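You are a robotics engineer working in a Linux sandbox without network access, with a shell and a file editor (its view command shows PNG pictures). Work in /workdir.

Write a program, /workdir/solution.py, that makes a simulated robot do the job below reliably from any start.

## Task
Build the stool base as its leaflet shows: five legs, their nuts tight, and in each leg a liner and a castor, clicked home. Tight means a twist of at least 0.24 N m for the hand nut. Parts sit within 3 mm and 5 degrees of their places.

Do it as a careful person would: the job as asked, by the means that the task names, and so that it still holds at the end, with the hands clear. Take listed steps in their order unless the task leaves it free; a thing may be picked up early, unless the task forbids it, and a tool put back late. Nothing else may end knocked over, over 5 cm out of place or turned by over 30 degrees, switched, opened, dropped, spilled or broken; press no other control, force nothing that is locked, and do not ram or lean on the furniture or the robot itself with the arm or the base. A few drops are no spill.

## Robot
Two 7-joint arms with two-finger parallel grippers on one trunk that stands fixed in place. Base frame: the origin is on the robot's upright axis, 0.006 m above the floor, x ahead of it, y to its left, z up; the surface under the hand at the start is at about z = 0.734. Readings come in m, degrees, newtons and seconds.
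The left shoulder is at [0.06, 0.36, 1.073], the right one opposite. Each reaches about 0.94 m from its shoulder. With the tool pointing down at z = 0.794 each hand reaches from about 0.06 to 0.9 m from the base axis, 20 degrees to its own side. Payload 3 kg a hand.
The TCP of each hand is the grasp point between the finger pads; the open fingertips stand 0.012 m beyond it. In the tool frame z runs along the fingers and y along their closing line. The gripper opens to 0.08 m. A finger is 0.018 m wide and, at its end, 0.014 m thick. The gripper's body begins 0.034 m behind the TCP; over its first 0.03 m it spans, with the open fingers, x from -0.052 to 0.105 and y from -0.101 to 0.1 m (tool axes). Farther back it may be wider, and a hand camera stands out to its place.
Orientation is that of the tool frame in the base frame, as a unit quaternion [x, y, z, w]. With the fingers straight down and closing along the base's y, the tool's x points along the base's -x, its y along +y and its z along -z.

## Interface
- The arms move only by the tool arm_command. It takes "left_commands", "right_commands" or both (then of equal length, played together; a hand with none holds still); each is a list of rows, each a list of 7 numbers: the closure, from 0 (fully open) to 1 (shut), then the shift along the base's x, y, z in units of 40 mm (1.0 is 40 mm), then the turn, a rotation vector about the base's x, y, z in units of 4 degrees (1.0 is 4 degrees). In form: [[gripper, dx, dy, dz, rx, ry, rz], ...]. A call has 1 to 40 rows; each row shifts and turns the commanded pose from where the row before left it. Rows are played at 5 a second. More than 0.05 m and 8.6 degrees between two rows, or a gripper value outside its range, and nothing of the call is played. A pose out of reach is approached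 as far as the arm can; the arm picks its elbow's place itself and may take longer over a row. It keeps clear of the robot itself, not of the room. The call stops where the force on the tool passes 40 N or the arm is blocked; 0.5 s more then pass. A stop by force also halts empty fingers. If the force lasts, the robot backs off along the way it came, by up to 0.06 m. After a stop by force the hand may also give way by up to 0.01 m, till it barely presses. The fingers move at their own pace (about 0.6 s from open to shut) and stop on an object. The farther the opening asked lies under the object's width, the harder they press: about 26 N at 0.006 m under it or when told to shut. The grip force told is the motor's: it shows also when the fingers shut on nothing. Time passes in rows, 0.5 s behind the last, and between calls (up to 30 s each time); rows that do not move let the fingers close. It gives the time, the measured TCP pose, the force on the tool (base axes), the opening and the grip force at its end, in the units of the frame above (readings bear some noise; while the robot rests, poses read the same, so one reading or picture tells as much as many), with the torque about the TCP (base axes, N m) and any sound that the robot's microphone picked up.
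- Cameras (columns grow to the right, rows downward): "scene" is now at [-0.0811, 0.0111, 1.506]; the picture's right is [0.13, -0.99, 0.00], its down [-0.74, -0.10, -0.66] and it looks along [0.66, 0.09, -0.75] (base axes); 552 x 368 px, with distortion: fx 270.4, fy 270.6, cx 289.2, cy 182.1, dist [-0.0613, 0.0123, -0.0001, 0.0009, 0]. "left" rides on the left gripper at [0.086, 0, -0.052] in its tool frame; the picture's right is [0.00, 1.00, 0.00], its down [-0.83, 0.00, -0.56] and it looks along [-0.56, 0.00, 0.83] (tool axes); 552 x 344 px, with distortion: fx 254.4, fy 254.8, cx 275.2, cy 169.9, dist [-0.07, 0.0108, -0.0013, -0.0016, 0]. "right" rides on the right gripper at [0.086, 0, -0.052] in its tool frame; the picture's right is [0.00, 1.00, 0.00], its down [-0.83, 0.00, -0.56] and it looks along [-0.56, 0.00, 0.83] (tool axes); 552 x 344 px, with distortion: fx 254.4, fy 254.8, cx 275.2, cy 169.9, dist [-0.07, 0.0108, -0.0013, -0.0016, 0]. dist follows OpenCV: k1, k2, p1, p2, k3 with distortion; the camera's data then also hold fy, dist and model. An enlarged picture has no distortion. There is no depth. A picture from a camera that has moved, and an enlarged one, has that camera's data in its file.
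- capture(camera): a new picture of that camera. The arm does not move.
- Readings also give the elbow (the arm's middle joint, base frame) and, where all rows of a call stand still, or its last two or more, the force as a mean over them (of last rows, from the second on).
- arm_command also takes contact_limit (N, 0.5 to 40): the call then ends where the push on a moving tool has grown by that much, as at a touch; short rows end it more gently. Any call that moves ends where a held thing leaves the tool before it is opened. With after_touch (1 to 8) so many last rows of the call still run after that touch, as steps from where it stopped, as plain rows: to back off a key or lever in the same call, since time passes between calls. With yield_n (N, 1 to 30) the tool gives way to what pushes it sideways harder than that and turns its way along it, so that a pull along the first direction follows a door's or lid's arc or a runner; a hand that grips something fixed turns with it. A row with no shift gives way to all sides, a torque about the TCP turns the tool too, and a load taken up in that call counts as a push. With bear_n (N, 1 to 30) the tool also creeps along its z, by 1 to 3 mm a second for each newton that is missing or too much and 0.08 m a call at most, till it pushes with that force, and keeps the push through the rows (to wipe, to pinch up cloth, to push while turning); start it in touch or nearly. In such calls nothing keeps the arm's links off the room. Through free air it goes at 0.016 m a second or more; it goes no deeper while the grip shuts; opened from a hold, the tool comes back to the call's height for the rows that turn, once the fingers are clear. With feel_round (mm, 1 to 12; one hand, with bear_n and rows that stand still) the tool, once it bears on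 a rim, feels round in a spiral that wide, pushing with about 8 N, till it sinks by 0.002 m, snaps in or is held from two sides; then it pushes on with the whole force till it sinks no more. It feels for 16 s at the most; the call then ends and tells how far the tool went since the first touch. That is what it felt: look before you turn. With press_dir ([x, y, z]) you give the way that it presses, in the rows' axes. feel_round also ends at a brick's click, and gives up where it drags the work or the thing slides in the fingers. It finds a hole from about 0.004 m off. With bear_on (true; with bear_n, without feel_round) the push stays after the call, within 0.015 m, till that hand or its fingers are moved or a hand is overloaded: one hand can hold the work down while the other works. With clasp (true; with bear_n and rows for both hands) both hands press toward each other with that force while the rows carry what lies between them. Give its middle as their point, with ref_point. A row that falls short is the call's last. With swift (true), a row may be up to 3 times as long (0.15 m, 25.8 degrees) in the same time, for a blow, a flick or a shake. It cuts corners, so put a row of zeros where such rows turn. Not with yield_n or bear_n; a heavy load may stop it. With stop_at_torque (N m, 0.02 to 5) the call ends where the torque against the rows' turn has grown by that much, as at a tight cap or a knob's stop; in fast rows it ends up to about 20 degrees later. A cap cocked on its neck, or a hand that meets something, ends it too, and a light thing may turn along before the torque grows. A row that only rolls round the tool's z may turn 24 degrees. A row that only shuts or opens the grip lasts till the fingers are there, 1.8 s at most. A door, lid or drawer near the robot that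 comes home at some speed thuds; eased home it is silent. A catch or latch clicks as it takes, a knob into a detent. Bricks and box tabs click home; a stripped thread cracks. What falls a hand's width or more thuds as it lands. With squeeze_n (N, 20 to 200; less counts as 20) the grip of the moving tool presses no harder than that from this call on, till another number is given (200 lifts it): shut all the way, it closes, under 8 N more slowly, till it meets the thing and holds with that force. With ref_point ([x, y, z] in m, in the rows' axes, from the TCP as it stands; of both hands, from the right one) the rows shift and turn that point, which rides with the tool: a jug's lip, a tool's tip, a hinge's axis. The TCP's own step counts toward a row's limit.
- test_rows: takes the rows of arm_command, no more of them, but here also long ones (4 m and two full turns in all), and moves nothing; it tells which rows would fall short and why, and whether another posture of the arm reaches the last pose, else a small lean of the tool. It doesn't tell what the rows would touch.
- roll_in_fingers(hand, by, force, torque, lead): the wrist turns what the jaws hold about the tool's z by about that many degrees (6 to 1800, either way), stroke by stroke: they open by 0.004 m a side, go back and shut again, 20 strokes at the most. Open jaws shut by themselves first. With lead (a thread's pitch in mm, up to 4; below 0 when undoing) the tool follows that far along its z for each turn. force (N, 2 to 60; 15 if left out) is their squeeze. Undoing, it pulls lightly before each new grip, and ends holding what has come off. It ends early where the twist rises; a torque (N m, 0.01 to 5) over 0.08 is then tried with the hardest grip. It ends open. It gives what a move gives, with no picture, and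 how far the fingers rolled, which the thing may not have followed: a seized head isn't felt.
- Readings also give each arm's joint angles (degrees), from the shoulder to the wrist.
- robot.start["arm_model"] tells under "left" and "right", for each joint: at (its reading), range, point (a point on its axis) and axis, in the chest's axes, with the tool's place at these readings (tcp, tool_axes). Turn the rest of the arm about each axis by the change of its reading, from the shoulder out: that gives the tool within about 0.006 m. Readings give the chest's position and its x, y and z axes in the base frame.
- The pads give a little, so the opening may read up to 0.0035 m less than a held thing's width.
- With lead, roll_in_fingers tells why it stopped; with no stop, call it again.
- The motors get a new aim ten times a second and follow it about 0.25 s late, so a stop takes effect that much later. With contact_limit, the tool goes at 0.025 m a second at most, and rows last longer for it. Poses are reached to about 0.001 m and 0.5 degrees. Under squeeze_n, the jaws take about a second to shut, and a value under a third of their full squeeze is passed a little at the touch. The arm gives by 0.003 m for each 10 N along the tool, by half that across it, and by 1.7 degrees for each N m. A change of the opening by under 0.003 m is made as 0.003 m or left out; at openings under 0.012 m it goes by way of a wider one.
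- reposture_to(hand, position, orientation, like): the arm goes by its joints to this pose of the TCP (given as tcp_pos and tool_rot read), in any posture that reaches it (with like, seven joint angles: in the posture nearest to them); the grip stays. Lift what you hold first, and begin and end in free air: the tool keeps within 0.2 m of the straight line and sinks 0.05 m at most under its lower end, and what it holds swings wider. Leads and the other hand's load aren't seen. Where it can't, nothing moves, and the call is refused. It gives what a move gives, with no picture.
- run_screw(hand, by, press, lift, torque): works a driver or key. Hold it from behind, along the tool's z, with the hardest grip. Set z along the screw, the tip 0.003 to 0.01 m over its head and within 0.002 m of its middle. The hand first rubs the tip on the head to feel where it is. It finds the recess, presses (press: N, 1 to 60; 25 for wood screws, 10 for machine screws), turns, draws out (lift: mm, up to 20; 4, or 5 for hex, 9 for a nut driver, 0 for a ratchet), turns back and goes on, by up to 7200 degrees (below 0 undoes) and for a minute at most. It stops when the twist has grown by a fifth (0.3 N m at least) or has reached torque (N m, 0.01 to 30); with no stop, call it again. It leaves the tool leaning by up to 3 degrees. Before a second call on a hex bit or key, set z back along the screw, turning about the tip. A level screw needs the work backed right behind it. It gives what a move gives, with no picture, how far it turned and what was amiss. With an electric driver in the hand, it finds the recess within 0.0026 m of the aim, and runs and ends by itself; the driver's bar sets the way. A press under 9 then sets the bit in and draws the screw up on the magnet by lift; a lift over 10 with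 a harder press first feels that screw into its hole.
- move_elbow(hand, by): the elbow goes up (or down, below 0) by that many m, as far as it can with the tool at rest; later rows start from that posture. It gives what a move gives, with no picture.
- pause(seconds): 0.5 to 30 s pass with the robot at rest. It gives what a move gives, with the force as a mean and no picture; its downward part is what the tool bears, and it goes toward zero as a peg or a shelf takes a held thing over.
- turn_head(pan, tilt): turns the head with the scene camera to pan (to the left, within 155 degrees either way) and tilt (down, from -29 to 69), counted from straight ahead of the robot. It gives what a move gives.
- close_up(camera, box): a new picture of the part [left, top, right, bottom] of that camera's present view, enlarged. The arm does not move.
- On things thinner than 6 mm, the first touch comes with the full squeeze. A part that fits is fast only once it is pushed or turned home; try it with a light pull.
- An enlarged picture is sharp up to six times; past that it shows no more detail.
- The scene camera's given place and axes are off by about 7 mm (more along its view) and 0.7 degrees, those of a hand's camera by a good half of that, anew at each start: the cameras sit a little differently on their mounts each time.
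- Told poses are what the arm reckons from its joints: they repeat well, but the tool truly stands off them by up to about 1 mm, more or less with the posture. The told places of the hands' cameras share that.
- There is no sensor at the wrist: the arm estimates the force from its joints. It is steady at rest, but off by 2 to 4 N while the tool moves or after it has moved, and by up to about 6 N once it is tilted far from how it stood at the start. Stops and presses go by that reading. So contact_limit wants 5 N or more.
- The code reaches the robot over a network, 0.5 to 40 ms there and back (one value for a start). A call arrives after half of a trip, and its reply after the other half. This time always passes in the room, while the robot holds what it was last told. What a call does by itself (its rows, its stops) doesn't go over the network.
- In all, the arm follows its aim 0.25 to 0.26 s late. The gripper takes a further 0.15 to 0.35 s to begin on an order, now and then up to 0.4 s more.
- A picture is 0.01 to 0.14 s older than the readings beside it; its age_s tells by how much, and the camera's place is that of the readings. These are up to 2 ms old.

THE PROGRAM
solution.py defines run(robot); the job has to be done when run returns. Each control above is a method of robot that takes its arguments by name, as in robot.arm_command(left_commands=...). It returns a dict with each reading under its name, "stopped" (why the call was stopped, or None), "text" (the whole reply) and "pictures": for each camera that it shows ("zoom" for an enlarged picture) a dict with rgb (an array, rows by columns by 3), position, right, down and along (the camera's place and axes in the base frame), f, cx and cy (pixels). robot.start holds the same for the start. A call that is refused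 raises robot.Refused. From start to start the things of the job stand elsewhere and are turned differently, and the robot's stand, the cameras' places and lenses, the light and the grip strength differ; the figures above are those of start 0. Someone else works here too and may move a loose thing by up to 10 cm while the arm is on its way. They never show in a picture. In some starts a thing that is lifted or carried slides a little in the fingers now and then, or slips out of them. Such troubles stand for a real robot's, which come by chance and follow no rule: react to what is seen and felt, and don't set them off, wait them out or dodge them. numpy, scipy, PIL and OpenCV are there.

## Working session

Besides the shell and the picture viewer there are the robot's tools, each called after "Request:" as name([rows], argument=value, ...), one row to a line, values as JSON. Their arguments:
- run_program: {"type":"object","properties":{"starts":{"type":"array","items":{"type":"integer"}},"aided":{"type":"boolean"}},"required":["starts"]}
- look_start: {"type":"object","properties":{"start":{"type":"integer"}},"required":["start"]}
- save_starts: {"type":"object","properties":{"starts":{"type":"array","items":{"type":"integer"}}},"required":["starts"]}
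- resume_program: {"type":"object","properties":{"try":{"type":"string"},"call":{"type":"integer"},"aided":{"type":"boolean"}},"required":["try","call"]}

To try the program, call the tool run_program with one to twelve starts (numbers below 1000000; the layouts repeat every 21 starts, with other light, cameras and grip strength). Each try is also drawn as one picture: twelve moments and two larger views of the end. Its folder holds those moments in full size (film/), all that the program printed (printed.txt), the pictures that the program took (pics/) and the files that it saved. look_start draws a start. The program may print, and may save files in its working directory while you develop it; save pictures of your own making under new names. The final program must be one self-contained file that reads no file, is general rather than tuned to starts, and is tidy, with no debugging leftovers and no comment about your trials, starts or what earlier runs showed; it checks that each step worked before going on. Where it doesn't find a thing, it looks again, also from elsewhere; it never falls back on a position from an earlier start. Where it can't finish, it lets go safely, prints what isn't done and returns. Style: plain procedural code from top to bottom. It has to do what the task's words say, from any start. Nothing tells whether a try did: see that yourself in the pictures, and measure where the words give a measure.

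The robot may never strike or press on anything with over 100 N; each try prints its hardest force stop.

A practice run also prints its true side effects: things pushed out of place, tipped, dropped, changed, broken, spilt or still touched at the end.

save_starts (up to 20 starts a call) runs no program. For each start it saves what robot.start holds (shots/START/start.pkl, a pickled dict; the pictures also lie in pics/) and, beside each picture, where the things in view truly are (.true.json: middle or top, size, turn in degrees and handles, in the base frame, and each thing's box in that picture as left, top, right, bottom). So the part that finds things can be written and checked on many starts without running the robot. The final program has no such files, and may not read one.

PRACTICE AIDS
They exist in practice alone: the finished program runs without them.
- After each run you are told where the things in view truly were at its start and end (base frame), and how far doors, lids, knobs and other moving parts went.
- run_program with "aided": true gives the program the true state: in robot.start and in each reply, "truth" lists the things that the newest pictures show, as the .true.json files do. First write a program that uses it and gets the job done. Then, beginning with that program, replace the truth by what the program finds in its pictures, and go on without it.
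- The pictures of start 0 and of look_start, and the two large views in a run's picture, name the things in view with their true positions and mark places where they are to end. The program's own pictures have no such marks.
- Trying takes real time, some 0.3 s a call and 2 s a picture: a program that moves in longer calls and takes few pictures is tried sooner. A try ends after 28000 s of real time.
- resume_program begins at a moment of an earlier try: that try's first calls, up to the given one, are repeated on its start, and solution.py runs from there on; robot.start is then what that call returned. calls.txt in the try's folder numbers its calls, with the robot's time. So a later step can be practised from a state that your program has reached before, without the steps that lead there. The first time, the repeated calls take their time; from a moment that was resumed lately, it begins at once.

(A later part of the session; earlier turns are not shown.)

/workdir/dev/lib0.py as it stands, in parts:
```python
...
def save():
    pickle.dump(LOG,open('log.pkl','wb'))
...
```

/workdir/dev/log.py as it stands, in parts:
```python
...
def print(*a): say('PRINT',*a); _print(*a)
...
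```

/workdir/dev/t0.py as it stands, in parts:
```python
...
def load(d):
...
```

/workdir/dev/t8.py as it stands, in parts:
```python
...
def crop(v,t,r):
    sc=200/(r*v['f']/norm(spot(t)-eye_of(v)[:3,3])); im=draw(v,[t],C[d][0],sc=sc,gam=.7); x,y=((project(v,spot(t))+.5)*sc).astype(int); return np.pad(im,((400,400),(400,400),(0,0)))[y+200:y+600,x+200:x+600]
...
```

Request:
run_program(starts=[6092,6134,6155,6197,6019,6082,6001,6002,6003,6004,6005,6006])

```text
start 6092: the program ran to its end; ended at 2297 s after 1877 calls; force stops 1, the hardest at 40 N; side effects: none; picture: runs/054_start6092/film.png
truly, at the start (base frame, m): stool leg middle [0.53, -0.149, 0.766], turned -89.0 degrees; socket liner middle [0.541, 0.486, 0.774], turned -90.0 degrees; stool leg middle [0.61, -0.212, 0.766], turned -90.0 degrees; socket liner middle [0.617, 0.486, 0.774], turned -90.0 degrees; stool leg middle [0.68, -0.212, 0.766], turned -90.0 degrees; socket liner middle [0.693, 0.486, 0.774], turned -90.0 degrees; stool leg middle [0.846, -0.202, 0.766], turned 162.0 degrees; socket liner middle [0.769, 0.486, 0.774], turned -90.0 degrees; stool leg middle [0.903, -0.095, 0.766], turned 169.0 degrees; socket liner middle [0.845, 0.486, 0.774], turned -90.0 degrees; hand nut middle [0.541, 0.427, 0.786], turned -90.0 degrees; new castor middle [0.556, 0.549, 0.795], turned -90.0 degrees; hand nut middle [0.617, 0.427, 0.786], turned -90.0 degrees; new castor middle [0.545, 0.288, 0.776], turned 50.0 degrees; hand nut middle [0.693, 0.427, 0.786], turned -90.0 degrees; new castor middle [0.663, 0.28, 0.776], turned 132.0 degrees
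truly, at the end (base frame, m): stool leg middle [0.853, 0.068, 0.79], turned -37.0 degrees; socket liner middle [0.92, 0.273, 0.798], turned 160.0 degrees; stool leg middle [0.855, 0.227, 0.79], turned 35.0 degrees; socket liner middle [0.917, 0.019, 0.798], turned 47.0 degrees; stool leg middle [0.705, 0.276, 0.79], turned 107.0 degrees; socket liner middle [0.681, 0.354, 0.798], turned -2.0 degrees; stool leg middle [0.703, 0.021, 0.79], turned -108.0 degrees; socket liner middle [0.677, -0.056, 0.798], turned -18.0 degrees; stool leg middle [0.612, 0.149, 0.79], turned 180.0 degrees; socket liner middle [0.531, 0.149, 0.798], turned 115.0 degrees; hand nut middle [0.729, 0.201, 0.808], turned 138.0 degrees; new castor middle [0.917, 0.033, 0.828], turned -1.0 degrees; hand nut middle [0.79, 0.116, 0.808], turned -123.0 degrees; new castor middle [0.908, 0.27, 0.828], turned 104.0 degrees; hand nut middle [0.79, 0.181, 0.808], turned -82.0 degrees; new castor middle [0.693, 0.347, 0.828], turned -119.0 degrees
leg 5: the fingers did not get the leg
The stool base is built.

start 6134: the program ran to its end; ended at 4451 s after 2955 calls; force stops 0; side effects: none; picture: runs/054_start6134/film.png
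truly, at the start (base frame, m): stool leg middle [0.53, -0.149, 0.764], turned -89.0 degrees; socket liner middle [0.541, 0.487, 0.772], turned -90.0 degrees; stool leg middle [0.61, -0.212, 0.764], turned -90.0 degrees; socket liner middle [0.617, 0.486, 0.772], turned -90.0 degrees; stool leg middle [0.68, -0.212, 0.764], turned -90.0 degrees; socket liner middle [0.693, 0.486, 0.772], turned -90.0 degrees; stool leg middle [0.846, -0.201, 0.764], turned 162.0 degrees; socket liner middle [0.769, 0.486, 0.772], turned -90.0 degrees; stool leg middle [0.903, -0.094, 0.764], turned 169.0 degrees; socket liner middle [0.845, 0.486, 0.772], turned -90.0 degrees; hand nut middle [0.541, 0.428, 0.784], turned -90.0 degrees; new castor middle [0.556, 0.549, 0.793], turned -90.0 degrees; hand nut middle [0.617, 0.427, 0.784], turned -90.0 degrees; new castor middle [0.545, 0.288, 0.774], turned 50.0 degrees; hand nut middle [0.693, 0.427, 0.784], turned -90.0 degrees; new castor middle [0.663, 0.28, 0.774], turned 132.0 degrees
truly, at the end (base frame, m): stool leg middle [0.854, 0.07, 0.788], turned -36.0 degrees; socket liner middle [0.675, -0.053, 0.796], turned 148.0 degrees; stool leg middle [0.854, 0.227, 0.788], turned 36.0 degrees; stool leg middle [0.704, 0.277, 0.788], turned 108.0 degrees; socket liner middle [0.919, 0.023, 0.796], turned 144.0 degrees; stool leg middle [0.702, 0.022, 0.788], turned -110.0 degrees; socket liner middle [0.679, 0.353, 0.796], turned -75.0 degrees; stool leg middle [0.611, 0.149, 0.788], turned -180.0 degrees; socket liner middle [0.531, 0.148, 0.796], turned 115.0 degrees; hand nut middle [0.729, 0.201, 0.806], turned 18.0 degrees; new castor middle [0.919, 0.036, 0.825], turned -1.0 degrees; hand nut middle [0.79, 0.181,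 0.806], turned -72.0 degrees; new castor middle [0.907, 0.271, 0.825], turned 104.0 degrees; hand nut middle [0.79, 0.116, 0.806], turned -126.0 degrees; new castor middle [0.67, 0.362, 0.825], turned 46.0 degrees; hand nut middle [0.728, 0.097, 0.806], turned 73.0 degrees
leg 3: the leg has slipped out of the fingers
leg 1: the leg has slipped out of the fingers
castor 1: no way was found to bring a castor there
castor 1: no way was found to bring a castor there
castor 1: no way was found to bring a castor there
castor 1: no way was found to bring a castor there
castor 1: no way was found to bring a castor there
castor 1: no way was found to bring a castor there
castor 1: no way was found to bring a castor there
castor 1: no way was found to bring a castor there
castor 1: no way was found to bring a castor there
castor 1: no way was found to bring a castor there
castor 1: no way was found to bring a castor there
castor 1: no way was found to bring a castor there
castor 1: no way was found to bring a castor there
castor 1: no way was found to bring a castor there
castor 1: no way was found to bring a castor there
Not done: castor 1

start 6155: the program ran to its end; ended at 4402 s after 2769 calls; force stops 0; side effects: none; picture: runs/054_start6155/film.png
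truly, at the start (base frame, m): stool leg middle [0.53, -0.149, 0.766], turned -89.0 degrees; socket liner middle [0.541, 0.486, 0.774], turned -90.0 degrees; stool leg middle [0.61, -0.212, 0.766], turned -90.0 degrees; socket liner middle [0.617, 0.486, 0.774], turned -90.0 degrees; stool leg middle [0.68, -0.212, 0.766], turned -90.0 degrees; socket liner middle [0.693, 0.486, 0.774], turned -90.0 degrees; stool leg middle [0.846, -0.202, 0.766], turned 162.0 degrees; socket liner middle [0.769, 0.486, 0.774], turned -90.0 degrees; stool leg middle [0.903, -0.095, 0.766], turned 169.0 degrees; socket liner middle [0.845, 0.486, 0.774], turned -90.0 degrees; hand nut middle [0.541, 0.427, 0.786], turned -90.0 degrees; new castor middle [0.556, 0.549, 0.795], turned -90.0 degrees; hand nut middle [0.617, 0.427, 0.786], turned -90.0 degrees; new castor middle [0.545, 0.288, 0.776], turned 50.0 degrees; hand nut middle [0.693, 0.427, 0.786], turned -90.0 degrees; new castor middle [0.663, 0.28, 0.776], turned 132.0 degrees
truly, at the end (base frame, m): stool leg middle [0.854, 0.068, 0.79], turned -37.0 degrees; socket liner middle [0.677, -0.056, 0.798], turned 129.0 degrees; stool leg middle [0.855, 0.228, 0.79], turned 36.0 degrees; socket liner middle [0.92, 0.275, 0.798], turned 111.0 degrees; stool leg middle [0.705, 0.276, 0.79], turned 107.0 degrees; socket liner middle [0.919, 0.02, 0.798], turned -37.0 degrees; stool leg middle [0.703, 0.021, 0.79], turned -109.0 degrees; socket liner middle [0.68, 0.353, 0.798], turned 37.0 degrees; stool leg middle [0.611, 0.149, 0.79], turned 179.0 degrees; socket liner middle [0.531, 0.15, 0.798], turned 115.0 degrees; hand nut middle [0.729, 0.201, 0.808], turned -71.0 degrees; new castor middle [0.918, 0.033, 0.828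], turned 0.0 degrees; hand nut middle [0.79, 0.181, 0.808], turned -25.0 degrees; new castor middle [0.69, 0.362, 0.828], turned -46.0 degrees; hand nut middle [0.79, 0.116, 0.808], turned 161.0 degrees; new castor middle [0.908, 0.271, 0.828], turned 105.0 degrees
leg 1: the leg has slipped out of the fingers
castor 1: no way was found to bring a castor there
castor 1: no way was found to bring a castor there
castor 1: no way was found to bring a castor there
castor 1: no way was found to bring a castor there
castor 1: no way was found to bring a castor there
castor 1: no way was found to bring a castor there
castor 1: no way was found to bring a castor there
castor 1: no way was found to bring a castor there
castor 1: no way was found to bring a castor there
castor 1: no way was found to bring a castor there
castor 1: no way was found to bring a castor there
castor 1: no way was found to bring a castor there
castor 1: the castor is not where it was
castor 1: no way was found to bring a castor there
castor 1: no way was found to bring a castor there
Not done: castor 1

start 6197: the program ran to its end; ended at 2359 s after 1862 calls; force stops 0; side effects: none; picture: runs/054_start6197/film.png
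truly, at the start (base frame, m): stool leg middle [0.53, -0.149, 0.767], turned -89.0 degrees; socket liner middle [0.541, 0.487, 0.775], turned -90.0 degrees; stool leg middle [0.61, -0.212, 0.767], turned -90.0 degrees; socket liner middle [0.617, 0.486, 0.775], turned -90.0 degrees; stool leg middle [0.68, -0.212, 0.767], turned -90.0 degrees; socket liner middle [0.693, 0.486, 0.775], turned -90.0 degrees; stool leg middle [0.846, -0.201, 0.767], turned 162.0 degrees; socket liner middle [0.769, 0.486, 0.775], turned -90.0 degrees; stool leg middle [0.903, -0.094, 0.767], turned 169.0 degrees; socket liner middle [0.845, 0.486, 0.775], turned -90.0 degrees; hand nut middle [0.541, 0.428, 0.788], turned -90.0 degrees; new castor middle [0.556, 0.549, 0.797], turned -90.0 degrees; hand nut middle [0.617, 0.427, 0.788], turned -90.0 degrees; new castor middle [0.545, 0.288, 0.778], turned 50.0 degrees; hand nut middle [0.693, 0.427, 0.788], turned -90.0 degrees; new castor middle [0.663, 0.28, 0.778], turned 132.0 degrees
truly, at the end (base frame, m): stool leg middle [0.854, 0.07, 0.791], turned -36.0 degrees; socket liner middle [0.679, -0.056, 0.799], turned 147.0 degrees; stool leg middle [0.854, 0.228, 0.791], turned 36.0 degrees; socket liner middle [0.919, 0.275, 0.799], turned 169.0 degrees; stool leg middle [0.704, 0.278, 0.791], turned 108.0 degrees; socket liner middle [0.918, 0.023, 0.799], turned 54.0 degrees; stool leg middle [0.704, 0.021, 0.791], turned -108.0 degrees; socket liner middle [0.679, 0.354, 0.799], turned -84.0 degrees; stool leg middle [0.61, 0.149, 0.791], turned -180.0 degrees; socket liner middle [0.53, 0.148, 0.799], turned 154.0 degrees; hand nut middle [0.728, 0.202, 0.81], turned 101.0 degrees; new castor middle [0.919, 0.036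, 0.829], turned -1.0 degrees; hand nut middle [0.79, 0.182, 0.81], turned 169.0 degrees; new castor middle [0.906, 0.272, 0.829], turned 105.0 degrees; hand nut middle [0.79, 0.117, 0.81], turned 87.0 degrees; new castor middle [0.67, 0.363, 0.829], turned 46.0 degrees
leg 4: the fingers did not get the leg
The stool base is built.

start 6019: the program ran to its end; ended at 2358 s after 1978 calls; force stops 0; side effects: none; picture: runs/054_start6019/film.png
truly, at the start (base frame, m): stool leg middle [0.494, -0.2, 0.756], turned -85.0 degrees; socket liner middle [0.533, 0.469, 0.764], turned -93.0 degrees; stool leg middle [0.566, -0.232, 0.756], turned -93.0 degrees; socket liner middle [0.609, 0.465, 0.764], turned -93.0 degrees; stool leg middle [0.636, -0.236, 0.756], turned -93.0 degrees; socket liner middle [0.685, 0.461, 0.764], turned -93.0 degrees; stool leg middle [0.706, -0.239, 0.756], turned -93.0 degrees; stool leg middle [0.807, -0.187, 0.756], turned 78.0 degrees; socket liner middle [0.837, 0.453, 0.764], turned -93.0 degrees; hand nut middle [0.53, 0.41, 0.776], turned -93.0 degrees; new castor middle [0.481, 0.271, 0.766], turned -174.0 degrees; hand nut middle [0.606, 0.406, 0.776], turned -93.0 degrees; new castor middle [0.584, 0.608, 0.754], turned -41.0 degrees; hand nut middle [0.682, 0.402, 0.776], turned -93.0 degrees; new castor middle [0.596, 0.294, 0.766], turned 108.0 degrees; hand nut middle [0.758, 0.398, 0.776], turned -93.0 degrees
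truly, at the end (base frame, m): stool leg middle [0.823, 0.036, 0.78], turned -40.0 degrees; socket liner middle [0.901, 0.238, 0.788], turned 6.0 degrees; stool leg middle [0.833, 0.195, 0.78], turned 33.0 degrees; socket liner middle [0.885, -0.016, 0.788], turned 29.0 degrees; stool leg middle [0.687, 0.252, 0.78], turned 104.0 degrees; stool leg middle [0.671, -0.003, 0.78], turned -111.0 degrees; stool leg middle [0.586, 0.129, 0.78], turned 177.0 degrees; socket liner middle [0.505, 0.134, 0.788], turned -54.0 degrees; hand nut middle [0.706, 0.175, 0.798], turned 120.0 degrees; new castor middle [0.894, -0.026, 0.817], turned -135.0 degrees; hand nut middle [0.766, 0.151, 0.798], turned 142.0 degrees; new castor middle [0.499, 0.145, 0.817], turned 30.0 degrees; hand nut middle [0.762, 0.087, 0.798], turned -7.0 degrees; new castor middle [0.652, -0.069, 0.817], turned -45.0 degrees; hand nut middle [0.7, 0.071, 0.798], turned 97.0 degrees; new castor middle [0.655, 0.337, 0.817], turned 61.0 degrees
leg 5: the leg has slipped out of the fingers
leg 5: the leg could not be set in place
leg 5: the leg has slipped out of the fingers
The stool base is built.

start 6082: the program ran to its end; ended at 2181 s after 1803 calls; force stops 0; side effects: none; picture: runs/054_start6082/film.png
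truly, at the start (base frame, m): stool leg middle [0.494, -0.2, 0.758], turned -85.0 degrees; socket liner middle [0.533, 0.469, 0.766], turned -93.0 degrees; stool leg middle [0.566, -0.232, 0.758], turned -93.0 degrees; socket liner middle [0.609, 0.465, 0.766], turned -93.0 degrees; stool leg middle [0.636, -0.236, 0.758], turned -93.0 degrees; socket liner middle [0.685, 0.461, 0.766], turned -93.0 degrees; stool leg middle [0.706, -0.239, 0.758], turned -93.0 degrees; socket liner middle [0.761, 0.457, 0.766], turned -93.0 degrees; stool leg middle [0.807, -0.187, 0.758], turned 78.0 degrees; socket liner middle [0.837, 0.453, 0.766], turned -93.0 degrees; hand nut middle [0.53, 0.41, 0.779], turned -93.0 degrees; new castor middle [0.481, 0.271, 0.769], turned -174.0 degrees; hand nut middle [0.606, 0.406, 0.779], turned -93.0 degrees; new castor middle [0.584, 0.608, 0.757], turned -41.0 degrees; hand nut middle [0.682, 0.402, 0.779], turned -93.0 degrees; new castor middle [0.596, 0.294, 0.769], turned 108.0 degrees
truly, at the end (base frame, m): stool leg middle [0.824, 0.037, 0.782], turned -39.0 degrees; socket liner middle [0.665, 0.33, 0.79], turned 99.0 degrees; stool leg middle [0.833, 0.196, 0.782], turned 33.0 degrees; socket liner middle [0.9, 0.24, 0.79], turned 31.0 degrees; stool leg middle [0.685, 0.252, 0.782], turned 105.0 degrees; socket liner middle [0.886, -0.014, 0.79], turned 38.0 degrees; stool leg middle [0.672, -0.003, 0.782], turned -110.0 degrees; socket liner middle [0.643, -0.079, 0.79], turned 166.0 degrees; stool leg middle [0.586, 0.13, 0.782], turned 177.0 degrees; socket liner middle [0.505, 0.134, 0.79], turned 8.0 degrees; hand nut middle [0.706, 0.175, 0.801], turned 108.0 degrees; new castor middle [0.895, -0.023, 0.82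], turned -136.0 degrees; hand nut middle [0.766, 0.152, 0.801], turned -133.0 degrees; new castor middle [0.631, -0.082, 0.82], turned 104.0 degrees; hand nut middle [0.762, 0.087, 0.801], turned 7.0 degrees; new castor middle [0.499, 0.145, 0.82], turned 29.0 degrees
The stool base is built.

start 6001: the program ran to its end; ended at 2333 s after 1838 calls; force stops 0; side effects: none; picture: runs/054_start6001/film.png
truly, at the start (base frame, m): stool leg middle [0.431, -0.309, 0.764], turned -92.0 degrees; socket liner middle [0.45, 0.389, 0.772], turned -92.0 degrees; stool leg middle [0.501, -0.311, 0.764], turned -92.0 degrees; socket liner middle [0.526, 0.387, 0.772], turned -92.0 degrees; stool leg middle [0.571, -0.313, 0.764], turned -92.0 degrees; socket liner middle [0.602, 0.385, 0.772], turned -92.0 degrees; stool leg middle [0.653, -0.213, 0.764], turned 83.0 degrees; socket liner middle [0.678, 0.383, 0.772], turned -92.0 degrees; stool leg middle [0.744, -0.202, 0.764], turned 78.0 degrees; socket liner middle [0.754, 0.381, 0.772], turned -92.0 degrees; hand nut middle [0.448, 0.33, 0.785], turned -92.0 degrees; new castor middle [0.579, 0.186, 0.775], turned 118.0 degrees; hand nut middle [0.524, 0.328, 0.785], turned -92.0 degrees; new castor middle [0.434, 0.61, 0.779], turned -92.0 degrees; hand nut middle [0.6, 0.326, 0.785], turned -92.0 degrees; new castor middle [0.618, 0.448, 0.794], turned -92.0 degrees
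truly, at the end (base frame, m): stool leg middle [0.51, 0.051, 0.788], turned 179.0 degrees; socket liner middle [0.43, 0.053, 0.796], turned 142.0 degrees; stool leg middle [0.756, 0.123, 0.788], turned 35.0 degrees; socket liner middle [0.822, 0.169, 0.796], turned 82.0 degrees; stool leg middle [0.599, -0.08, 0.788], turned -110.0 degrees; socket liner middle [0.571, -0.155, 0.796], turned 156.0 degrees; stool leg middle [0.751, -0.034, 0.788], turned -38.0 degrees; socket liner middle [0.815, -0.084, 0.796], turned 142.0 degrees; stool leg middle [0.608, 0.176, 0.788], turned 106.0 degrees; socket liner middle [0.587, 0.254, 0.796], turned -173.0 degrees; hand nut middle [0.59, 0.049, 0.807], turned -119.0 degrees; new castor middle [0.598, 0.247, 0.826], turned -120.0 degrees; hand nut middle [0.63, 0.1, 0.807], turned -128.0 degrees; new castor middle [0.439, 0.044, 0.826], turned -134.0 degrees; hand nut middle [0.691, 0.078, 0.807], turned -95.0 degrees; new castor middle [0.804, -0.077, 0.826], turned 60.0 degrees
leg 2: the leg has slipped out of the fingers
The stool base is built.

start 6002: the program ran to its end; ended at 2518 s after 1972 calls; force stops 0; side effects: none; picture: runs/054_start6002/film.png
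truly, at the start (base frame, m): stool leg middle [0.463, -0.122, 0.768], turned 77.0 degrees; socket liner middle [0.552, 0.424, 0.779], turned -95.0 degrees; stool leg middle [0.569, -0.199, 0.771], turned -100.0 degrees; socket liner middle [0.628, 0.418, 0.779], turned -95.0 degrees; stool leg middle [0.637, -0.284, 0.771], turned -95.0 degrees; socket liner middle [0.703, 0.412, 0.779], turned -95.0 degrees; stool leg middle [0.706, -0.289, 0.771], turned -95.0 degrees; socket liner middle [0.779, 0.406, 0.779], turned -95.0 degrees; stool leg middle [0.863, -0.302, 0.771], turned 168.0 degrees; socket liner middle [0.855, 0.4, 0.779], turned -95.0 degrees; hand nut middle [0.547, 0.365, 0.792], turned -95.0 degrees; new castor middle [0.576, 0.294, 0.782], turned 165.0 degrees; hand nut middle [0.623, 0.359, 0.792], turned -95.0 degrees; new castor middle [0.676, 0.497, 0.796], turned -163.0 degrees; hand nut middle [0.699, 0.353, 0.792], turned -95.0 degrees; new castor middle [0.536, 0.169, 0.782], turned 173.0 degrees
truly, at the end (base frame, m): stool leg middle [0.698, 0.202, 0.795], turned 104.0 degrees; socket liner middle [0.892, -0.068, 0.803], turned -157.0 degrees; stool leg middle [0.831, -0.016, 0.795], turned -40.0 degrees; socket liner middle [0.912, 0.184, 0.803], turned 170.0 degrees; stool leg middle [0.844, 0.142, 0.795], turned 32.0 degrees; socket liner middle [0.679, 0.28, 0.803], turned 31.0 degrees; stool leg middle [0.595, 0.082, 0.795], turned 175.0 degrees; socket liner middle [0.645, -0.127, 0.803], turned -136.0 degrees; stool leg middle [0.677, -0.052, 0.795], turned -113.0 degrees; socket liner middle [0.515, 0.09, 0.803], turned 143.0 degrees; hand nut middle [0.717, 0.125, 0.814], turned 72.0 degrees; new castor middle [0.508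, 0.101, 0.833], turned 29.0 degrees; hand nut middle [0.771, 0.036, 0.814], turned 107.0 degrees; new castor middle [0.905, -0.068, 0.833], turned -89.0 degrees; hand nut middle [0.776, 0.1, 0.814], turned -141.0 degrees; new castor middle [0.668, 0.286, 0.833], turned 60.0 degrees
leg 3: the fingers did not get the leg
leg 4: the leg could not be set in place
The stool base is built.

start 6003: the program ran to its end; ended at 2613 s after 2021 calls; force stops 1, the hardest at 40 N; side effects: none; picture: runs/054_start6003/film.png
truly, at the start (base frame, m): stool leg middle [0.359, -0.279, 0.771], turned -85.0 degrees; socket liner middle [0.302, 0.417, 0.779], turned -85.0 degrees; stool leg middle [0.428, -0.274, 0.771], turned -85.0 degrees; socket liner middle [0.378, 0.423, 0.779], turned -85.0 degrees; stool leg middle [0.498, -0.268, 0.771], turned -85.0 degrees; socket liner middle [0.453, 0.429, 0.779], turned -85.0 degrees; stool leg middle [0.567, -0.143, 0.771], turned 80.0 degrees; socket liner middle [0.529, 0.435, 0.779], turned -85.0 degrees; stool leg middle [0.75, -0.13, 0.771], turned -75.0 degrees; socket liner middle [0.605, 0.442, 0.779], turned -85.0 degrees; hand nut middle [0.307, 0.358, 0.792], turned -85.0 degrees; new castor middle [0.438, 0.597, 0.765], turned 67.0 degrees; hand nut middle [0.382, 0.364, 0.792], turned -85.0 degrees; new castor middle [0.335, 0.304, 0.782], turned 134.0 degrees; hand nut middle [0.458, 0.37, 0.792], turned -85.0 degrees; new castor middle [0.463, 0.493, 0.8], turned -85.0 degrees
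truly, at the end (base frame, m): stool leg middle [0.4, 0.088, 0.795], turned -175.0 degrees; socket liner middle [0.32, 0.081, 0.803], turned -159.0 degrees; stool leg middle [0.503, -0.033, 0.795], turned -103.0 degrees; stool leg middle [0.482, 0.222, 0.795], turned 112.0 degrees; socket liner middle [0.452, 0.296, 0.803], turned -43.0 degrees; stool leg middle [0.648, 0.028, 0.795], turned -31.0 degrees; socket liner middle [0.697, 0.237, 0.803], turned -137.0 degrees; stool leg middle [0.636, 0.186, 0.795], turned 40.0 degrees; socket liner middle [0.716, -0.014, 0.803], turned -114.0 degrees; hand nut middle [0.479, 0.093, 0.814], turned -109.0 degrees; new castor middle [0.694, 0.225, 0.833], turned 163.0 degrees; hand nut middle [0.521, 0.044, 0.814], turned -40.0 degrees; new castor middle [0.449, 0.309, 0.833], turned 14.0 degrees; hand nut middle [0.512, 0.148, 0.814], turned -9.0 degrees; new castor middle [0.704, -0.01, 0.833], turned 73.0 degrees; hand nut middle [0.575, 0.133, 0.814], turned 58.0 degrees
leg 3: the nut is not where it was
leg 2: the leg has slipped out of the fingers
castor 1: the castor has slipped out of the fingers
The stool base is built.

start 6004: the program ran to its end; ended at 2083 s after 1673 calls; force stops 0; side effects: none; picture: runs/054_start6004/film.png
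truly, at the start (base frame, m): stool leg middle [0.437, -0.214, 0.767], turned -92.0 degrees; socket liner middle [0.46, 0.484, 0.775], turned -92.0 degrees; stool leg middle [0.507, -0.216, 0.767], turned -92.0 degrees; socket liner middle [0.536, 0.482, 0.775], turned -92.0 degrees; stool leg middle [0.577, -0.218, 0.767], turned -92.0 degrees; socket liner middle [0.612, 0.479, 0.775], turned -92.0 degrees; stool leg middle [0.647, -0.221, 0.767], turned -92.0 degrees; socket liner middle [0.688, 0.477, 0.775], turned -92.0 degrees; stool leg middle [0.809, -0.175, 0.767], turned 3.0 degrees; socket liner middle [0.764, 0.474, 0.775], turned -92.0 degrees; hand nut middle [0.458, 0.425, 0.788], turned -92.0 degrees; new castor middle [0.456, 0.63, 0.766], turned -57.0 degrees; hand nut middle [0.534, 0.423, 0.788], turned -92.0 degrees; new castor middle [0.495, 0.221, 0.778], turned -177.0 degrees; hand nut middle [0.61, 0.42, 0.788], turned -92.0 degrees; new castor middle [0.461, 0.358, 0.778], turned -41.0 degrees
truly, at the end (base frame, m): stool leg middle [0.618, 0.27, 0.791], turned 105.0 degrees; socket liner middle [0.44, 0.15, 0.8], turned 172.0 degrees; stool leg middle [0.76, 0.058, 0.791], turned -38.0 degrees; socket liner middle [0.597, 0.348, 0.8], turned -142.0 degrees; stool leg middle [0.765, 0.216, 0.791], turned 34.0 degrees; socket liner middle [0.831, 0.262, 0.8], turned -68.0 degrees; stool leg middle [0.607, 0.014, 0.791], turned -110.0 degrees; socket liner middle [0.823, 0.009, 0.799], turned 173.0 degrees; stool leg middle [0.52, 0.146, 0.791], turned 177.0 degrees; socket liner middle [0.579, -0.062, 0.799], turned -110.0 degrees; hand nut middle [0.599, 0.142, 0.81], turned -151.0 degrees; new castor middle [0.827, -0.004, 0.829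], turned -165.0 degrees; hand nut middle [0.639, 0.193, 0.81], turned -72.0 degrees; new castor middle [0.606, 0.357, 0.829], turned -45.0 degrees; hand nut middle [0.699, 0.171, 0.81], turned -119.0 degrees; new castor middle [0.433, 0.161, 0.829], turned 29.0 degrees
The stool base is built.

start 6005: the program ran to its end; ended at 1951 s after 1566 calls; force stops 0; side effects: none; picture: runs/054_start6005/film.png
truly, at the start (base frame, m): stool leg middle [0.381, -0.262, 0.764], turned 107.0 degrees; socket liner middle [0.326, 0.414, 0.772], turned -84.0 degrees; stool leg middle [0.478, -0.197, 0.764], turned -83.0 degrees; socket liner middle [0.402, 0.422, 0.772], turned -84.0 degrees; stool leg middle [0.538, -0.266, 0.764], turned -84.0 degrees; socket liner middle [0.477, 0.43, 0.772], turned -84.0 degrees; stool leg middle [0.608, -0.259, 0.764], turned -84.0 degrees; socket liner middle [0.553, 0.437, 0.772], turned -84.0 degrees; stool leg middle [0.761, -0.134, 0.764], turned 163.0 degrees; socket liner middle [0.628, 0.445, 0.772], turned -84.0 degrees; hand nut middle [0.332, 0.355, 0.784], turned -84.0 degrees; new castor middle [0.377, 0.223, 0.774], turned 91.0 degrees; hand nut middle [0.408, 0.363, 0.784], turned -84.0 degrees; new castor middle [0.429, 0.254, 0.774], turned -76.0 degrees; hand nut middle [0.483, 0.371, 0.784], turned -84.0 degrees; new castor middle [0.485, 0.494, 0.793], turned -84.0 degrees
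truly, at the end (base frame, m): stool leg middle [0.431, 0.085, 0.788], turned -174.0 degrees; socket liner middle [0.351, 0.076, 0.796], turned -86.0 degrees; stool leg middle [0.665, 0.19, 0.788], turned 42.0 degrees; stool leg middle [0.509, 0.223, 0.788], turned 114.0 degrees; stool leg middle [0.681, 0.032, 0.788], turned -30.0 degrees; socket liner middle [0.725, 0.243, 0.796], turned -71.0 degrees; stool leg middle [0.537, -0.031, 0.788], turned -102.0 degrees; socket liner middle [0.751, -0.009, 0.796], turned -168.0 degrees; hand nut middle [0.51, 0.094, 0.806], turned 172.0 degrees; new castor middle [0.361, 0.085, 0.826], turned -46.0 degrees; hand nut middle [0.553, 0.046, 0.806], turned 137.0 degrees; new castor middle [0.527, -0.121, 0.826], turned -149.0 degrees; hand nut middle [0.542, 0.15, 0.806], turned 176.0 degrees; new castor middle [0.738, 0.243, 0.826], turned -92.0 degrees; hand nut middle [0.612, 0.072, 0.806], turned 31.0 degrees; new castor middle [0.738, -0.011, 0.826], turned 103.0 degrees
The stool base is built.

start 6006: the program ran to its end; ended at 2162 s after 1739 calls; force stops 1, the hardest at 40 N; side effects: none; picture: runs/054_start6006/film.png
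truly, at the start (base frame, m): stool leg middle [0.446, -0.246, 0.767], turned -98.0 degrees; socket liner middle [0.495, 0.451, 0.775], turned -94.0 degrees; stool leg middle [0.51, -0.251, 0.767], turned -94.0 degrees; socket liner middle [0.57, 0.445, 0.775], turned -94.0 degrees; stool leg middle [0.58, -0.256, 0.767], turned -94.0 degrees; socket liner middle [0.646, 0.439, 0.775], turned -94.0 degrees; stool leg middle [0.65, -0.262, 0.767], turned -94.0 degrees; socket liner middle [0.722, 0.433, 0.775], turned -94.0 degrees; stool leg middle [0.819, -0.264, 0.767], turned -30.0 degrees; socket liner middle [0.798, 0.427, 0.775], turned -94.0 degrees; hand nut middle [0.49, 0.392, 0.787], turned -94.0 degrees; new castor middle [0.514, 0.513, 0.796], turned -94.0 degrees; hand nut middle [0.566, 0.386, 0.787], turned -94.0 degrees; new castor middle [0.463, 0.295, 0.777], turned 98.0 degrees; hand nut middle [0.642, 0.38, 0.787], turned -94.0 degrees; new castor middle [0.624, 0.587, 0.766], turned 174.0 degrees
truly, at the end (base frame, m): stool leg middle [0.621, -0.025, 0.791], turned -113.0 degrees; socket liner middle [0.458, 0.117, 0.799], turned -38.0 degrees; stool leg middle [0.775, 0.012, 0.791], turned -40.0 degrees; socket liner middle [0.625, 0.309, 0.799], turned 83.0 degrees; stool leg middle [0.788, 0.169, 0.791], turned 31.0 degrees; socket liner middle [0.836, -0.04, 0.799], turned 17.0 degrees; stool leg middle [0.539, 0.11, 0.791], turned 175.0 degrees; socket liner middle [0.856, 0.211, 0.799], turned 114.0 degrees; stool leg middle [0.642, 0.23, 0.791], turned 103.0 degrees; socket liner middle [0.59, -0.099, 0.799], turned -95.0 degrees; hand nut middle [0.618, 0.104, 0.809], turned 111.0 degrees; new castor middle [0.825, -0.034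, 0.829], turned 61.0 degrees; hand nut middle [0.719, 0.128, 0.809], turned 101.0 degrees; new castor middle [0.844, 0.207, 0.829], turned 105.0 degrees; hand nut middle [0.714, 0.064, 0.809], turned 111.0 degrees; new castor middle [0.618, 0.32, 0.829], turned 31.0 degrees
The stool base is built.
```

```bash
cd /workdir; cp -r src src_bak_054; cp solution.py solution_054.py; ls runs/054_start6134 runs/054_start6134/film; ls runs/054_start6134/pics | wc -l; cat dev/ends.py
```

```text
runs/054_start6134:
calls.txt
film
film.png
pics
printed.txt
solution.py

runs/054_start6134/film:
00_0s.png
01_95s.png
02_231s.png
03_457s.png
04_856s.png
05_1169s.png
06_1440s.png
07_1965s.png
08_2683s.png
09_3307s.png
10_3863s.png
11_4451s.png
1630
import sys,glob
from PIL import Image, ImageDraw
run=sys.argv[1]
ds=sorted(glob.glob(f'/workdir/runs/{run}_start*'))
tiles=[]
for d in ds:
    f=sorted(glob.glob(d+'/film/11_*'))[0]
    im=Image.open(f).convert('RGB')
    w,h=im.size
    c=im.crop((int(w*.28),int(h*.22),int(w*.78),int(h*.72))).resize((560,374),Image.LANCZOS)
    ImageDraw.Draw(c).text((4,4),d.split('/')[-1],fill=(255,255,0))
    tiles.append(c)
print(w,h)
n=len(tiles);cols=3;rows=(n+2)//3
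out=Image.new('RGB',(560*cols,374*rows))
for i,t in enumerate(tiles): out.paste(t,((i%cols)*560,(i//cols)*374))
out.save(f'/workdir/dev/ends_{run}.png')
```

View /workdir/runs/054_start6134/film.png

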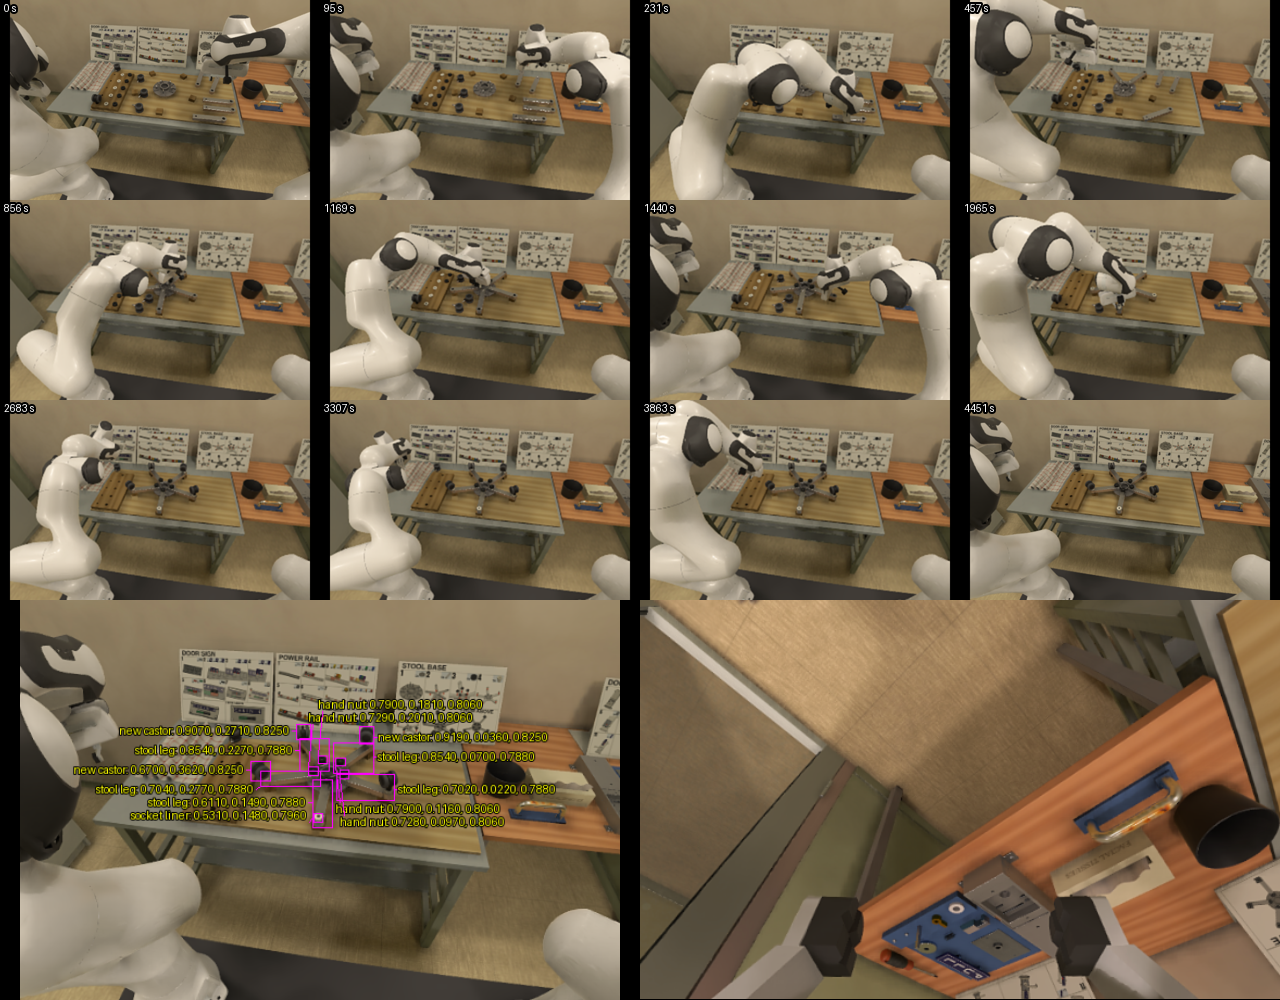

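```bash
cd /workdir; python3 - <<'E'
from PIL import Image
import glob,json
fs=['runs/054_start6134/film/00_0s.png','runs/054_start6134/film/11_4451s.png']+[sorted(glob.glob('runs/054_start6155/film/*'))[i] for i in (6,11)]
out=Image.new('RGB',(1500,900))
for i,f in enumerate(fs):
    im=Image.open(f).convert('RGB'); w,h=im.size
    out.paste(im.crop((int(w*.15),int(h*.22),int(w*.7),int(h*.72))).resize((750,450),Image.LANCZOS),((i%2)*750,(i//2)*450))
out.save('dev/f054.png')
for s in (6134,):
  for c in ('scene','left'):
    for t in json.load(open(f'shots/{s}/pics/000_{c}.true.json'))['things']:
        if 'castor' in t['name']: print(c,t['centre'],t['yaw'],t['tilt'])
E
```

```text
scene [0.556, 0.549, 0.793] -90.0 3
scene [0.545, 0.288, 0.774] 50.0 90
scene [0.663, 0.28, 0.774] 132.0 90
left [0.556, 0.549, 0.793] -90.0 3
left [0.545, 0.288, 0.774] 50.0 90
left [0.663, 0.28, 0.774] 132.0 90
```

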